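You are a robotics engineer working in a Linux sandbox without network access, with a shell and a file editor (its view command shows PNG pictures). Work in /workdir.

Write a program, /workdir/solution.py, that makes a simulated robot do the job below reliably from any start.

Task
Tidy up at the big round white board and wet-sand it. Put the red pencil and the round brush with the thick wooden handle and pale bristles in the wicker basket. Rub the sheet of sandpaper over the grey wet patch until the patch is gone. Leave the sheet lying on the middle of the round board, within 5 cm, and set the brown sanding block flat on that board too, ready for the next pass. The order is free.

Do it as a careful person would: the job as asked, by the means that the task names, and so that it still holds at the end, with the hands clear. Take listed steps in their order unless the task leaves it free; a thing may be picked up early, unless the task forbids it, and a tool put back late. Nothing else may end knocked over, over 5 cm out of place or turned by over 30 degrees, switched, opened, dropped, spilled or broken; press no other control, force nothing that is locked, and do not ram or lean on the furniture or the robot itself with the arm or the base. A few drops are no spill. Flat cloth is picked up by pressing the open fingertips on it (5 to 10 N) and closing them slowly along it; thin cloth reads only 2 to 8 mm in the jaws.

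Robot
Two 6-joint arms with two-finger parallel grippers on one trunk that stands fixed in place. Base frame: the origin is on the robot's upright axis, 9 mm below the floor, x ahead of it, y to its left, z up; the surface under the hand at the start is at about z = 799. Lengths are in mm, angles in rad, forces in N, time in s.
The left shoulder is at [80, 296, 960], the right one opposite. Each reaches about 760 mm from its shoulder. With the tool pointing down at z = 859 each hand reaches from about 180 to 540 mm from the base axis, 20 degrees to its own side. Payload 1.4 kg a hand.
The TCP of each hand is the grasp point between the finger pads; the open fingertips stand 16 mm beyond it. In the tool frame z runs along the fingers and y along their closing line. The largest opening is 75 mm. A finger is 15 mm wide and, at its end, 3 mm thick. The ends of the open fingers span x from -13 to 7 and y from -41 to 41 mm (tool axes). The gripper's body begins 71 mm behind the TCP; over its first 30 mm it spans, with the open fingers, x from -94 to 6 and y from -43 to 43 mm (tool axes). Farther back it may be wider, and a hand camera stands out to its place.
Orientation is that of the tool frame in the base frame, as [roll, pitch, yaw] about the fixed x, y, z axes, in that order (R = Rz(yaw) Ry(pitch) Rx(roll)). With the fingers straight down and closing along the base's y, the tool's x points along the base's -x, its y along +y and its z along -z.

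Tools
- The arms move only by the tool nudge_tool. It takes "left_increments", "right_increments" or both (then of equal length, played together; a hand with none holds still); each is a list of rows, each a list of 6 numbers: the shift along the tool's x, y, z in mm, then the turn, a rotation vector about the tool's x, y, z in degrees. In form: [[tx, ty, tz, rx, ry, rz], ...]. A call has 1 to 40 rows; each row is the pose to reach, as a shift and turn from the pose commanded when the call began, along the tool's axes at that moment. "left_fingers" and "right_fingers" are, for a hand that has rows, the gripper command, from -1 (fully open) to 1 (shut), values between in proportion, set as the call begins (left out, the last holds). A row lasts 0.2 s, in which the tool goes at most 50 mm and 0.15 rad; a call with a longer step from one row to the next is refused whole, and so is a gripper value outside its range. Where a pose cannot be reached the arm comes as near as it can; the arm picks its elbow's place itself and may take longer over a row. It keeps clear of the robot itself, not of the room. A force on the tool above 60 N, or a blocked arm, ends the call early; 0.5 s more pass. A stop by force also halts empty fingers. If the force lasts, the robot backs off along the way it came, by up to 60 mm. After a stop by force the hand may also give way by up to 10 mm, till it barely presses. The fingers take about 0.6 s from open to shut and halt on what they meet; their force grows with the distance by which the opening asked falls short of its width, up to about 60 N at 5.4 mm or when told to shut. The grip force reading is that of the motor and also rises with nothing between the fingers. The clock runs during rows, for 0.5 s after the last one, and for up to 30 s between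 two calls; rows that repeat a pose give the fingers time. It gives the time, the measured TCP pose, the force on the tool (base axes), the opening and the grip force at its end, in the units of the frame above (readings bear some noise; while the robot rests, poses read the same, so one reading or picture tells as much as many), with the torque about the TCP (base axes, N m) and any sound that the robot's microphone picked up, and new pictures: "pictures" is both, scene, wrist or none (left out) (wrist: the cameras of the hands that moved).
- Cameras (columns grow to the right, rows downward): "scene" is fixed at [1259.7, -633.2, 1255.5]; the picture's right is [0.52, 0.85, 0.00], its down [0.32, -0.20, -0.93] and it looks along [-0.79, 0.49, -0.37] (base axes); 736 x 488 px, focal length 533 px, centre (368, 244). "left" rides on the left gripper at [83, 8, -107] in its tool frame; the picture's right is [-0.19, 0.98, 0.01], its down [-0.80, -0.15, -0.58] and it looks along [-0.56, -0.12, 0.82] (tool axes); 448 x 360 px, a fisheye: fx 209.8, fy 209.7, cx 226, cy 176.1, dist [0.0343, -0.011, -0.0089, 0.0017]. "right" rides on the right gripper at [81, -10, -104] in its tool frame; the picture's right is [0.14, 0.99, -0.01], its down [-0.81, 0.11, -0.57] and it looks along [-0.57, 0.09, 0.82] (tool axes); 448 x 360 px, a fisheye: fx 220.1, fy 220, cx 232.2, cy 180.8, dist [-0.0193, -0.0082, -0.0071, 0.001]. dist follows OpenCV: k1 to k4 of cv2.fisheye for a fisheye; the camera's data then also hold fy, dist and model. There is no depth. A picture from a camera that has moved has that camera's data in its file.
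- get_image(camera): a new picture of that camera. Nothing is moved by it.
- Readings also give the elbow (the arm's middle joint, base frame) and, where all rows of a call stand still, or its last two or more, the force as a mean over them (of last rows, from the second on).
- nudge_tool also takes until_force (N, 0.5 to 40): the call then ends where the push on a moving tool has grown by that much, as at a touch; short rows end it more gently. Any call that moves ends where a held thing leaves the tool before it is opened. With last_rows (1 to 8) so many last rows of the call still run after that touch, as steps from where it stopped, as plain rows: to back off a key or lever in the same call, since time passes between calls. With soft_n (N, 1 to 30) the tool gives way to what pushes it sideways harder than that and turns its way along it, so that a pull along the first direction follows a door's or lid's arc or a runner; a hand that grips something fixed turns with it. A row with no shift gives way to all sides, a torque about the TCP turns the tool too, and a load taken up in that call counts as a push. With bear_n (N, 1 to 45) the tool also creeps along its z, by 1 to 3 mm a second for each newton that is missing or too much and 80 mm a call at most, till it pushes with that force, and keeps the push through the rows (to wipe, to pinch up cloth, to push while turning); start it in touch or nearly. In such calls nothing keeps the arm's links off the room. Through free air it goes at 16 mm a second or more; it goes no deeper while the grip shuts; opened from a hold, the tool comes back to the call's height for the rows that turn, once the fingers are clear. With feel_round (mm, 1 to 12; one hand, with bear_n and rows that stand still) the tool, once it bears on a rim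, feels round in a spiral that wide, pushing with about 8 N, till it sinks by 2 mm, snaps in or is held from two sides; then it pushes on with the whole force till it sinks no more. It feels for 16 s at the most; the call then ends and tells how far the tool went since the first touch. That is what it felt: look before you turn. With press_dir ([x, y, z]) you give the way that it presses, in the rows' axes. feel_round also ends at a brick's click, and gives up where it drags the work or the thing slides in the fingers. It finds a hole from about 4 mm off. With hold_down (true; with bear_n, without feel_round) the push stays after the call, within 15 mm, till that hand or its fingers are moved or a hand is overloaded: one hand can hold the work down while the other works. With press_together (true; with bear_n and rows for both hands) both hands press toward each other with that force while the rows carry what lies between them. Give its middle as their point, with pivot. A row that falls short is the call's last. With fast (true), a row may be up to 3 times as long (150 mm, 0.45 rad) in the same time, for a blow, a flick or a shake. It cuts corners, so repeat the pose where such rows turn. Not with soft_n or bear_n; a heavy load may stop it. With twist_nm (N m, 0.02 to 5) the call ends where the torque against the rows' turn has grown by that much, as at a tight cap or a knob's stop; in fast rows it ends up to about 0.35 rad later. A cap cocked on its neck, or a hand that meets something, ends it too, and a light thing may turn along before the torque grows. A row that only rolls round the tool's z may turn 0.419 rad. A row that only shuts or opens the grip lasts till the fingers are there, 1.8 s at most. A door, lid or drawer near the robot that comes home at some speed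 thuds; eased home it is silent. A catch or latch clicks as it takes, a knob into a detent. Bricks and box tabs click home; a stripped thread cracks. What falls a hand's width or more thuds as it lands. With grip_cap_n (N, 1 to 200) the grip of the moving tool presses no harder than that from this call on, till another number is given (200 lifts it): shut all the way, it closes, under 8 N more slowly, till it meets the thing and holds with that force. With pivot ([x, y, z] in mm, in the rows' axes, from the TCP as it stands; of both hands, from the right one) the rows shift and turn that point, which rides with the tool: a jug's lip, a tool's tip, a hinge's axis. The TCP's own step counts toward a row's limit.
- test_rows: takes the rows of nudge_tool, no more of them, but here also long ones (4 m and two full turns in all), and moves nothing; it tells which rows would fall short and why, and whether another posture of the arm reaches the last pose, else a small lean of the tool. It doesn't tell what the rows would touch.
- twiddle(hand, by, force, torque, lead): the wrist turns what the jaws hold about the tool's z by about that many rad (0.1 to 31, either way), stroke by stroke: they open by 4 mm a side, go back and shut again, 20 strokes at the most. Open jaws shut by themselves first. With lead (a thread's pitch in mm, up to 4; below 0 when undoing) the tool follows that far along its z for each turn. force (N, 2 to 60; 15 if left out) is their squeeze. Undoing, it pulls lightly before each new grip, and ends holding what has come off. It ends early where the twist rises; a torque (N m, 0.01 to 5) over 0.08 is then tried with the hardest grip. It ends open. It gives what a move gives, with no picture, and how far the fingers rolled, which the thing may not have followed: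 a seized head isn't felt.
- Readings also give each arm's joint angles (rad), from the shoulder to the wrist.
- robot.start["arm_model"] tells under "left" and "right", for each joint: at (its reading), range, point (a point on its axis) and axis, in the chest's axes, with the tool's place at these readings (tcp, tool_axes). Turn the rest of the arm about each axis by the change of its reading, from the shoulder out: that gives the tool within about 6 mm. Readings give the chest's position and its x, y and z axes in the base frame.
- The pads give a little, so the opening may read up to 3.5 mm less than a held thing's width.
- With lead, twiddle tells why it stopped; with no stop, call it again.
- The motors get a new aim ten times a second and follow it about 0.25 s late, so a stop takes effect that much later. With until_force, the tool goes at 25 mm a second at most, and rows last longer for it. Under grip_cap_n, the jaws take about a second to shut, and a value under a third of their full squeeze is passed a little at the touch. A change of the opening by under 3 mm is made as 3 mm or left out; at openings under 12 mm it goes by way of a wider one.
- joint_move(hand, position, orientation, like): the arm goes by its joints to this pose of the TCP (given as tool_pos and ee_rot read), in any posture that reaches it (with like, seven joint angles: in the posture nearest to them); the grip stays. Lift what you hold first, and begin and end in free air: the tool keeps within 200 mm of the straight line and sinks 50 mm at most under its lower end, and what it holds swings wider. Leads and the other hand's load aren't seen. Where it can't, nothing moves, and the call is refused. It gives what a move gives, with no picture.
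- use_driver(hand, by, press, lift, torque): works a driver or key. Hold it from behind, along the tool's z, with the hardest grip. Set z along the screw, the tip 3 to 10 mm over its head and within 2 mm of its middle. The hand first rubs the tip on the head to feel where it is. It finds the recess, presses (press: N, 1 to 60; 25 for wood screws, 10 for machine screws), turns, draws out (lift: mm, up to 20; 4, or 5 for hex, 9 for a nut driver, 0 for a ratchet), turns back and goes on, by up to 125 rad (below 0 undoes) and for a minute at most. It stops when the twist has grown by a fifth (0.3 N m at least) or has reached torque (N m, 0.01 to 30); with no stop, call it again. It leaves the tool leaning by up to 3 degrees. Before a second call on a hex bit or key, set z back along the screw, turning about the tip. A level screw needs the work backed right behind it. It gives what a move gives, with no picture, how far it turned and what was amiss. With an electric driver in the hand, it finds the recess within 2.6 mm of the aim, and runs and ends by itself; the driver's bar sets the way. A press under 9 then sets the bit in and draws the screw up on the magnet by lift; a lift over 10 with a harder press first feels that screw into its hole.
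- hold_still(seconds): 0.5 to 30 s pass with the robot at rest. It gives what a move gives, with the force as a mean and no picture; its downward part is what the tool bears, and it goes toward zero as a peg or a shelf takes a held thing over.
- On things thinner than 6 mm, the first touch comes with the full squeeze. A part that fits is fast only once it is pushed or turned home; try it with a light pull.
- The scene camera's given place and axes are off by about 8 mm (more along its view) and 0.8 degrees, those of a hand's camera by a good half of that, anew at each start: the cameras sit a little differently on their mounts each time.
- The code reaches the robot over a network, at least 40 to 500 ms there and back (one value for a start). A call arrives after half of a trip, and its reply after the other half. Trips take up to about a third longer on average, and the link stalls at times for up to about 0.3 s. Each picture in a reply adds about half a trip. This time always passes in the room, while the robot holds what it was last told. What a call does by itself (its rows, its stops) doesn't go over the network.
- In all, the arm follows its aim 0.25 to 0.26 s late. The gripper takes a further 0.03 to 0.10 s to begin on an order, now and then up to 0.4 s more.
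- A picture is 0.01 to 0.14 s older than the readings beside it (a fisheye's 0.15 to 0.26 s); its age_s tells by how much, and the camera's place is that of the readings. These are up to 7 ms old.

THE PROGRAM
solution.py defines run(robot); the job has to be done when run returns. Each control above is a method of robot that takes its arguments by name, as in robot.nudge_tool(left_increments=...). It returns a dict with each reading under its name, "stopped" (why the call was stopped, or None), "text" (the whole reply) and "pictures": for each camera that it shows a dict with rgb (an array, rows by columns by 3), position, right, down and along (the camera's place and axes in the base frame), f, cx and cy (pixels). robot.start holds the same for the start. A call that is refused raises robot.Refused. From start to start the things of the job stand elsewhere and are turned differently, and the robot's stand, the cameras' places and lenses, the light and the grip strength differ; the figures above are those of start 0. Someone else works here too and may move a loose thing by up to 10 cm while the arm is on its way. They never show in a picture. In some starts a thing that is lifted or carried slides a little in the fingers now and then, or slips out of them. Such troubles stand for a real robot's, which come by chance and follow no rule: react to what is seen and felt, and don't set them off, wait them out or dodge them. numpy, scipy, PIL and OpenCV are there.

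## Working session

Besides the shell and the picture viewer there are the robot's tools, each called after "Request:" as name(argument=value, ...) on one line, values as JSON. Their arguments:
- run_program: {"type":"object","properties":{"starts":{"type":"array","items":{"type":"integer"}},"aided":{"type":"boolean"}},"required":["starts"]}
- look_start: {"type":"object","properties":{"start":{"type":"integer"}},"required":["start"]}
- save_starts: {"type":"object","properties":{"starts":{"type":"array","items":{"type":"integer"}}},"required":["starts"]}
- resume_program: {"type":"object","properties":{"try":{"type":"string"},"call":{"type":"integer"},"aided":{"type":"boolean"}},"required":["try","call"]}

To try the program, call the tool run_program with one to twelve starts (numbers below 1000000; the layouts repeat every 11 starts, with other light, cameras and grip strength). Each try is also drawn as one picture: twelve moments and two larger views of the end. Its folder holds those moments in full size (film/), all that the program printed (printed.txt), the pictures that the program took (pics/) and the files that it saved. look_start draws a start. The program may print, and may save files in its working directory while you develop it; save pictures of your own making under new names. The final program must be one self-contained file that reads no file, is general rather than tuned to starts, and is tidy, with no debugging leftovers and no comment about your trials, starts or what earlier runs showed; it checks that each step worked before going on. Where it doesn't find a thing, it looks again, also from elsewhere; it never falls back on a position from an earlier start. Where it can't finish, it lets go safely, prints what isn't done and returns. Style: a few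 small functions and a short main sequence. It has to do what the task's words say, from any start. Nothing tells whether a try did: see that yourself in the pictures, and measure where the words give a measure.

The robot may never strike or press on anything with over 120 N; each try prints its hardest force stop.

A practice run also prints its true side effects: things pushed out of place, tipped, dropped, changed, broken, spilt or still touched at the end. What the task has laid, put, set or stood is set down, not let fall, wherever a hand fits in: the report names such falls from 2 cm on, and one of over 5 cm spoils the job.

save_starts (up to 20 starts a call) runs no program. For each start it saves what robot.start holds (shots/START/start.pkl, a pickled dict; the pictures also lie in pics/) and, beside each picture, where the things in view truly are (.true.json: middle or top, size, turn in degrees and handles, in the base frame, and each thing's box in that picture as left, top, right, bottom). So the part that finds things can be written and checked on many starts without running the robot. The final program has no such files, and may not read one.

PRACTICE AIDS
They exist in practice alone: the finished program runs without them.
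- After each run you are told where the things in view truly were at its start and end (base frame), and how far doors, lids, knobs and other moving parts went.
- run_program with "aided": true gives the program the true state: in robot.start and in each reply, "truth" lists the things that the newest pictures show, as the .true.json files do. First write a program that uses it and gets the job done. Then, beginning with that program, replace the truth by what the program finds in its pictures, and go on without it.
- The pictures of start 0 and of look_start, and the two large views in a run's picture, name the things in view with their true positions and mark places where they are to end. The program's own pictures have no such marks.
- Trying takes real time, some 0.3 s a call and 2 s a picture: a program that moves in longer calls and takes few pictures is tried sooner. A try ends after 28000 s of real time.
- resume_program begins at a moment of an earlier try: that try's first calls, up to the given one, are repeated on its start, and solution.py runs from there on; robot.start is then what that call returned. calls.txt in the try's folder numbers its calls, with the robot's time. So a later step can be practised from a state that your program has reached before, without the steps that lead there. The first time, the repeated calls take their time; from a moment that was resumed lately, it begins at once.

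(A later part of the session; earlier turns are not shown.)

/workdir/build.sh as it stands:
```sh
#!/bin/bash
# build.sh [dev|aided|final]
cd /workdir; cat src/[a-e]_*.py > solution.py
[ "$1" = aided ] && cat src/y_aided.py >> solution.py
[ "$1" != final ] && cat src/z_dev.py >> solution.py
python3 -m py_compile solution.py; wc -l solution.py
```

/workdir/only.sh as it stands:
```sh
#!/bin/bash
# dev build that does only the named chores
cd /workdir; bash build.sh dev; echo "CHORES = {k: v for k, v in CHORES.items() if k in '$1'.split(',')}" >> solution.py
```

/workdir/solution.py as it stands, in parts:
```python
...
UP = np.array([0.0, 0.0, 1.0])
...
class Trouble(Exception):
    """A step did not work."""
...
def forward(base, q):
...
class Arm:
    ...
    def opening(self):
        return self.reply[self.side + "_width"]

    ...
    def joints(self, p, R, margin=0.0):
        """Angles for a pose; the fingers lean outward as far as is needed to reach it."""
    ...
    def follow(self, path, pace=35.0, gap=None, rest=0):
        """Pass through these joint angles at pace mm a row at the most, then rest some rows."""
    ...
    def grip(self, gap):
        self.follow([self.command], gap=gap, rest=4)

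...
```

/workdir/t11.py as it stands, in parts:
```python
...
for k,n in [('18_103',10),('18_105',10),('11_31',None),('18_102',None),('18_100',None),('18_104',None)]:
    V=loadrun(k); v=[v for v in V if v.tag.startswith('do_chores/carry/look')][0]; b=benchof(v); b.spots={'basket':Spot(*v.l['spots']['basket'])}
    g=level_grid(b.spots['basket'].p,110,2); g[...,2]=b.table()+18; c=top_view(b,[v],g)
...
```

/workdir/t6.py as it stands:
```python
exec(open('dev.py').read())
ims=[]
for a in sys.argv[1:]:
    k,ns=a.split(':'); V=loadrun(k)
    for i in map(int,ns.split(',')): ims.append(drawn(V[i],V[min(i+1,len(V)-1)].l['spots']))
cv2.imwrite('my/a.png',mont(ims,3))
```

Request:
resume_program(try="038_start2016", call=69)

```text
start 2016: the program ran to its end; ended at 229 s after 72 calls; force stops 0; side effects: none; picture: runs/040_start2016/film.png
truly, at the start (base frame, mm): pencil middle [463.0, -210.0, 822.0], turned -11.0 degrees; wicker basket middle [349.0, 119.0, 838.0], turned 80.0 degrees; round wax brush middle [545.0, -28.0, 811.0], turned -89.0 degrees; 220-grit sandpaper middle [341.0, -403.0, 818.0], its own corners [[402.0, -470.0, 818.0], [394.0, -330.0, 818.0], [279.0, -337.0, 818.0], [287.0, -477.0, 818.0]], 100% lying open; round board middle [453.0, -370.0, 805.0], turned 89.0 degrees; sanding block middle [269.0, -95.0, 808.0], turned -1.0 degrees; wood primer tin lid middle [433.0, 313.0, 893.0], turned 47.0 degrees; teal paint jar lid middle [500.0, 370.0, 849.0], turned 84.0 degrees; wood primer tin middle [433.0, 313.0, 842.0], turned 47.0 degrees; teal paint jar middle [500.0, 370.0, 823.0], turned 84.0 degrees; wax tin middle [372.0, 347.0, 925.0], turned 81.0 degrees; wax tin lid middle [372.0, 347.0, 958.0], turned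 81.0 degrees; top coat tin lid middle [350.0, 383.0, 893.0], turned 69.0 degrees; top coat tin middle [350.0, 383.0, 842.0], turned 69.0 degrees; dark wax jar lid middle [428.0, 496.0, 861.0], turned -97.0 degrees; dark wax jar middle [428.0, 496.0, 829.0], turned -97.0 degrees
truly, at the end (base frame, mm): pencil middle [357.0, 121.0, 820.0], turned -49.0 degrees; wicker basket middle [362.0, 117.0, 838.0], turned 79.0 degrees; round wax brush middle [360.0, 122.0, 835.0], turned -2.0 degrees; 220-grit sandpaper middle [341.0, -403.0, 818.0], its own corners [[402.0, -470.0, 818.0], [394.0, -330.0, 818.0], [279.0, -337.0, 818.0], [287.0, -477.0, 818.0]], 100% lying open; round board middle [453.0, -370.0, 805.0], turned 89.0 degrees; sanding block middle [269.0, -95.0, 808.0], turned -1.0 degrees; wax tin lid middle [372.0, 347.0, 958.0], turned 81.0 degrees; wax tin middle [372.0, 347.0, 925.0], turned 81.0 degrees; top coat tin lid middle [350.0, 383.0, 893.0], turned 69.0 degrees; top coat tin middle [350.0, 383.0, 842.0], turned 69.0 degrees; wood primer tin lid middle [433.0, 313.0, 893.0], turned 47.0 degrees; dark wax jar lid middle [428.0, 496.0, 861.0], turned -97.0 degrees; dark wax jar middle [428.0, 496.0, 829.0], turned -97.0 degrees; wood primer tin middle [433.0, 313.0, 842.0], turned 47.0 degrees; teal paint jar lid middle [500.0, 370.0, 849.0], turned 84.0 degrees; teal paint jar middle [500.0, 370.0, 823.0], turned 84.0 degrees
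truly, parts that move: dryer heat switch slides from 0 (shut) to 14 (open) mm: 14 at the start, 14 to 14 on the way, 14 at the end; spray trigger turns from 0 (shut) to 18 (open) degrees: -0 at the start, -0 to -0 on the way, -0 at the end; dryer speed switch slides from 0 (shut) to 14 (open) mm: 0 at the start, 0 to 0 on the way, 0 at the end
Done: put the round brush in the basket
```

Request:
resume_program(try="038_start2017", call=89)

```text
start 2017: the program ran to its end; ended at 269 s after 72 calls; force stops 0; side effects: none; picture: runs/041_start2017/film.png
truly, at the start (base frame, mm): pencil middle [511.0, -191.0, 823.0], turned 156.0 degrees; wicker basket middle [367.0, 125.0, 840.0], turned 87.0 degrees; round wax brush middle [565.0, -26.0, 813.0], turned 79.0 degrees; 220-grit sandpaper middle [363.0, -387.0, 820.0], its own corners [[424.0, -454.0, 819.0], [417.0, -314.0, 819.0], [302.0, -320.0, 819.0], [309.0, -459.0, 819.0]], 100% lying open; round board middle [476.0, -355.0, 806.0], turned 89.0 degrees; sanding block middle [323.0, -84.0, 809.0], turned 175.0 degrees; wax tin middle [404.0, 363.0, 926.0], turned 81.0 degrees; wax tin lid middle [403.0, 363.0, 959.0], turned 81.0 degrees; top coat tin lid middle [382.0, 400.0, 894.0], turned 69.0 degrees; top coat tin middle [382.0, 400.0, 843.0], turned 69.0 degrees; wood primer tin lid middle [464.0, 328.0, 894.0], turned 47.0 degrees; wood primer tin middle [464.0, 328.0, 843.0], turned 47.0 degrees; dark wax jar lid middle [480.0, 505.0, 861.0], turned -162.0 degrees; dryer heat switch middle [377.0, -624.0, 814.0], slid to 14.0 (shut 0.0, open 14.0); dryer speed switch middle [430.0, -651.0, 824.0], slid to 0.0 (shut 0.0, open 14.0); spray bottle middle [654.0, 117.0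, 870.0], turned 89.0 degrees
truly, at the end (base frame, mm): pencil middle [360.0, 122.0, 823.0], turned 140.0 degrees; wicker basket middle [362.0, 125.0, 840.0], turned 88.0 degrees; round wax brush middle [376.0, 133.0, 835.0], turned 138.0 degrees; 220-grit sandpaper middle [363.0, -387.0, 820.0], its own corners [[424.0, -454.0, 820.0], [417.0, -314.0, 819.0], [302.0, -319.0, 820.0], [309.0, -459.0, 819.0]], 100% lying open; round board middle [476.0, -355.0, 806.0], turned 89.0 degrees; sanding block middle [323.0, -84.0, 809.0], turned 175.0 degrees; wax tin lid middle [403.0, 363.0, 959.0], turned 81.0 degrees; wax tin middle [404.0, 363.0, 926.0], turned 81.0 degrees; top coat tin lid middle [382.0, 400.0, 894.0], turned 69.0 degrees; top coat tin middle [382.0, 400.0, 843.0], turned 69.0 degrees; wood primer tin lid middle [464.0, 328.0, 894.0], turned 47.0 degrees; dark wax jar lid middle [480.0, 505.0, 861.0], turned -162.0 degrees; wood primer tin middle [464.0, 328.0, 843.0], turned 47.0 degrees; dark wax jar middle [480.0, 505.0, 830.0], turned -162.0 degrees; teal paint jar lid middle [559.0, 418.0, 850.0], turned 71.0 degrees; teal paint jar middle [559.0, 418.0, 824.0], turned 71.0 degrees
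truly, parts that move: dryer heat switch slides from 0 (shut) to 14 (open) mm: 14 at the start, 14 to 14 on the way, 14 at the end; dryer speed switch slides from 0 (shut) to 14 (open) mm: 0 at the start, 0 to 0 on the way, 0 at the end; spray trigger turns from 0 (shut) to 18 (open) degrees: -0 at the start, -0 to -0 on the way, -0 at the end
Done: put the round brush in the basket
```

```bash
cd /workdir && for r in 040_start2016 041_start2017; do grep "search brush\|search cup\|home_in\|pick" runs/$r/out.txt | sed 's/do_chores\///; s/carry\///' | cut -c1-150; done; python3 t6.py 40:7,8,9 41:7,8,9
```

```text
# search cup v2 reach 520 fit 0.64 [644.5 -35.5 807. ] -6 from centre [247.8  86.9]
# search brush v2 reach 520 fit 0.62 [608.8 -23.2 809. ] 283 from centre [212.1  99.1]
# search brush v2 reach 70 fit 0.21 NONE
  r fetch/home_in/travel t150 [522.2  12.9 936.8] e [-4.6  1.7  3.2] F [-5.2, -3.6, -1.2] w 63.6 
  r fetch/home_in/look/snap t151 [522.2  12.9 936.8] e [-4.6  1.7  3.2] F [-5.3, -4.0, -1.3] w 63.6 
# search brush v7 reach 140 fit 0.62 [606.4 -18.9 809. ] 278 from centre [-2.3  4.4]
# search cup v7 reach 150 fit 0.63 [653.9 -27.4 807. ] -1 from centre [ 56.6 -44.4]
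  r fetch/home_in t153 [561.7  15.8 876.6] e [-2.7 -0.9  4.5] F [-1.6, -0.2, 0.3] w 63.6 
  r fetch/home_in/look/snap t154 [561.8  15.8 876.5] e [-2.6 -0.9  4.4] F [-4.7, -2.2, 1.1] w 63.6 
# search brush v8 reach 140 fit 0.63 [605.5 -18.  809. ] 278 from centre [-1.   0.8]
# search cup v8 reach 150 fit 0.48 [652.4 -22.3 807. ] 7 from centre [ 53.8 -44.1]
# home_in brush right cost 10.3 [598.3  22.7 812.1] zaxis [ 28.8  -1.2 -49.2] pitch 5 draw None
  r fetch/pick/settle t156 [563.6  18.1 874.7] e [-1.4 -0.3  4.4] F [-6.3, -4.9, 0.4] w 63.6 
  r fetch/pick/sink t156 [564.9  18.2 869.3] e [-2.5 -0.5  3.9] F [-7.2, -4.7, -0.5] w 63.6 
  r fetch/pick/sink t157 [567.5  18.9 863.6] e [-3.  -0.2  3.3] F [-5.2, -3.8, -0.1] w 63.6 
  r fetch/pick/sink t158 [570.8  19.7 858.5] e [-3.2  0.3  3.2] F [-11.0, -7.6, 0.8] w 63.6 
  r fetch/pick/sink t159 [573.1  20.1 853.3] e [-4.1  0.5  2.9] F [-7.6, -4.8, 0.2] w 63.6 
  r fetch/pick/sink t160 [578.2  20.8 850. ] e [-2.4  1.   4.7] F [-1.0, 0.5, 0.2] w 63.6 
  r fetch/pick/sink t161 [579.4  21.  844.4] e [-3.5  1.2  4. ] F [-7.0, -5.0, 0.6] w 63.6 
  r fetch/pick/sink t162 [582.6  20.2 839.5] e [-3.3  0.3  4.1] F [-7.9, -4.5, -0.1] w 63.6 
  r fetch/pick/sink t162 [585.4  21.5 834. ] e [-3.4  1.1  3.7] F [-8.6, -4.3, 0.2] w 63.6 
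  r fetch/pick/sink t163 [588.9  20.6 829.8] e [-2.9 -0.1  4.4] F [-7.4, -4.5, -0.5] w 63.6 
  r fetch/pick/sink t164 [591.8  22.4 824.8] e [-2.5  1.   4.5] F [-6.8, -3.3, 1.1] w 63.6 
  r fetch/pick/sink t165 [595.7  23.5 824.4] e [-1.2  2.1  9.1] F [-9.0, -5.2, 0.9] w 63.6 
  r fetch/pick/sink t166 [596.4  24.1 824.2] e [-0.5  2.6 13.9] F [-4.9, -2.9, 2.6] w 63.6 
  r fetch/pick/grip t168 [597.7  24.4 822.3] e [ 0.8  2.9 12. ] F [-3.0, -1.3, 2.2] w 40.6 
  r fetch/pick/sink t169 [597.5  24.4 818.8] e [-0.2  3.5 13.5] F [1.6, 1.6, 4.4] w 40.5 
  r fetch/pick/sink t170 [598.4  24.9 818.2] e [-1.   4.4 17.9] F [-8.7, -3.8, 3.5] w 40.6 
  r fetch/pick/sink t170 [598.9  25.3 817.7] e [-0.5  4.8 22.4] F [-7.8, -3.6, 5.1] w 40.6 
  r fetch/pick/grip t172 [601.9  26.8 816.9] e [ 2.5  6.3 21.7] F [-5.8, -3.4, 2.8] w 32.7 
  r fetch/pick t174 [571.5  17.5 845.7] e [ -1.   -1.8 -11.4] F [7.4, 4.4, -1.1] w 32.7 
# search brush v10 reach 70 fit 0.71 [363.7 123.5 823. ] -3 from centre [10.5  2.8]
# search cup v13 reach 520 fit 0.69 [647.8 -34.4 809.1] 7 from centre [245.9  90. ]
# search brush v13 reach 520 fit 0.35 NONE
# search brush v13 reach 70 fit 0.55 [367.4 119.4 825.1] 354 from centre [11.7 -1.2]
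# search cup v2 reach 520 fit 0.71 [670.3 -26.2 805.6] -0 from centre [256.9  86.6]
# search brush v2 reach 520 fit 0.60 [635.2 -19.9 807.6] 97 from centre [221.8  92.9]
# search brush v2 reach 70 fit 0.20 NONE
  r fetch/home_in/travel t192 [556.4   1.4 933. ] e [-3.7  0.9  0.8] F [-5.6, -2.6, -1.1] w 63.7 
  r fetch/home_in/look/snap t193 [556.4   1.4 933. ] e [-3.7  0.9  0.8] F [-5.8, -3.0, -0.2] w 63.7 
# search brush v7 reach 140 fit 0.70 [631.3 -11.9 807.6] 94 from centre [-3.9  8. ]
# search cup v7 reach 150 fit 0.71 [670.2 -24.1 805.6] 6 from centre [ 40.3 -33.8]
  r fetch/home_in t195 [590.4  16.8 872.4] e [-2.7  1.4  2.2] F [-3.3, -1.9, 0.3] w 63.7 
  r fetch/home_in/look/snap t196 [590.7  17.  872.6] e [-2.4  1.6  2.4] F [-2.8, -2.9, 1.2] w 63.7 
# search brush v8 reach 140 fit 0.69 [632.5  -8.9 807.6] 96 from centre [1.2 3. ]
# search cup v8 reach 150 fit 0.50 [676.4 -18.  805.6] -7 from centre [ 48.8 -35.9]
# home_in brush right cost 14.7 [627.1  21.1 811.1] zaxis [ 32.9  -1.8 -46.5] pitch 5 draw None
  r fetch/pick/settle t197 [584.6  14.4 854.8] e [ -1.   -2.6 -15.8] F [12.0, 6.9, -1.8] w 63.7 
  r fetch/pick/sink t198 [593.3  18.7 870. ] e [ 0.1 -0.2  4.4] F [-5.0, -4.1, -0.2] w 63.7 
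  r fetch/pick/sink t199 [594.9  18.9 867.3] e [1.1 0.4 6.7] F [-3.5, -2.2, 1.5] w 63.7 
  r fetch/pick/sink t200 [595.7  19.3 862.9] e [1.2 1.1 7.4] F [-1.0, 0.3, 1.6] w 63.7 
  r fetch/pick/sink t201 [596.5  19.1 856.2] e [0.3 1.2 5.7] F [-2.0, -1.6, 0.6] w 63.7 
  r fetch/pick/sink t201 [596.5  18.5 846.5] e [-2.8  0.7  1. ] F [-7.1, -3.6, 0.0] w 63.7 
  r fetch/pick/sink t202 [602.3  19.  843.1] e [-2.9  0.7  2.5] F [-8.9, -5.9, 1.0] w 63.7 
  r fetch/pick/sink t203 [608.2  18.5 837.8] e [-1.4 -0.1  2.3] F [-7.9, -5.1, 1.2] w 63.7 
  r fetch/pick/sink t204 [611.6  20.2 832.8] e [-1.7  1.   2.3] F [0.9, 2.0, -0.2] w 63.7 
  r fetch/pick/sink t205 [616.3  20.8 829.8] e [-0.5  1.5  4.2] F [-7.7, -3.9, 0.9] w 63.7 
  r fetch/pick/sink t206 [617.5  21.1 829.4] e [-2.   1.9  8.8] F [-9.4, -6.0, 2.4] w 63.7 
  r fetch/pick/sink t206 [617.8  21.2 828.9] e [-3.9  2.1 13.3] F [-10.3, -6.1, 3.3] w 64.0 
  r fetch/pick/sink t207 [617.9  21.5 828.6] e [-3.8  2.4 18. ] F [-9.6, -5.6, 5.3] w 64.0 
  r fetch/pick/grip t209 [624.1  24.4 823.6] e [ 2.4  5.3 13.1] F [-2.9, -1.2, 1.7] w 41.0 
  r fetch/pick/sink t210 [625.8  24.2 822.5] e [ 2.8  6.4 17. ] F [-8.6, -4.3, 3.2] w 41.0 
  r fetch/pick/sink t211 [625.9  24.4 822.4] e [ 2.9  6.6 22. ] F [1.0, 0.8, 6.6] w 41.0 
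  r fetch/pick/grip t213 [627.1  25.3 822.5] e [ 4.   7.6 22.1] F [0.5, 2.1, 3.1] w 36.2 
  r fetch/pick t214 [593.2  15.3 839.6] e [ -2.4  -2.7 -16.5] F [5.8, 2.9, -1.9] w 36.2 
# search brush v10 reach 70 fit 0.78 [379.1 134.8 821.6] 139 from centre [26.5  4.3]
# search cup v13 reach 520 fit 0.70 [668.8 -24.7 806.3] 6 from centre [258.4  86.6]
# search brush v13 reach 520 fit 0.36 NONE
# search brush v13 reach 70 fit 0.77 [376.5 134.3 822.3] 142 from centre [21.5  3.2]
```

View /workdir/my/a.png

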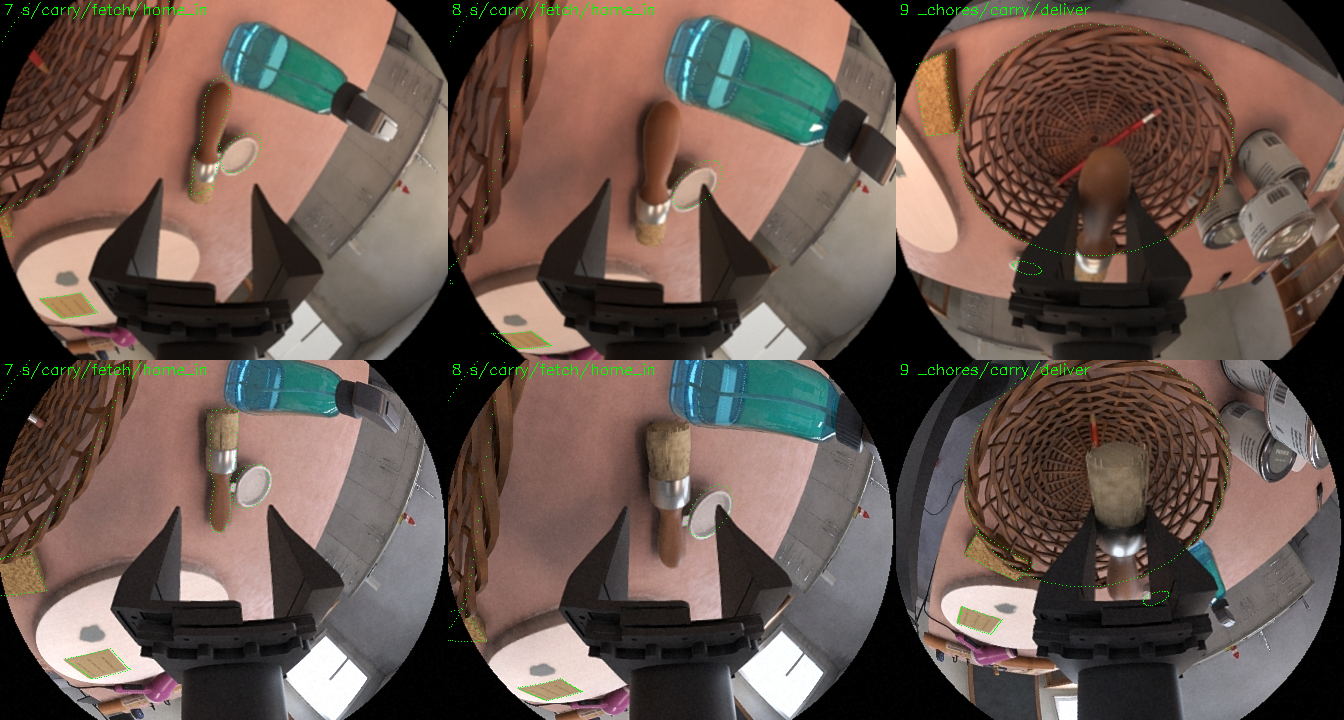

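```bash
cd /workdir && cat > drop_hook.py <<'EOF'

_pick = pick; _N = {}
def pick(bench, arm, name, grasp):
    _pick(bench, arm, name, grasp)
    _N[name] = _N.get(name, 0) + 1
    if _N[name] <= _DROPS:
        rng = np.random.default_rng(int(abs(grasp.p[0]) * 1000))
        p, R = forward(arm.base, arm.command + arm.offset)
        arm.follow([arm.joints(p + UP * rng.uniform(10, 90), R)], pace=25)
        arm.grip(arm.opening() + 7)
        arm.load = None
        raise Trouble("practice drop")
EOF
bash only.sh brush; cat drop_hook.py >> solution.py; echo "_DROPS = 2" >> solution.py
```

```text
1247 solution.py
```

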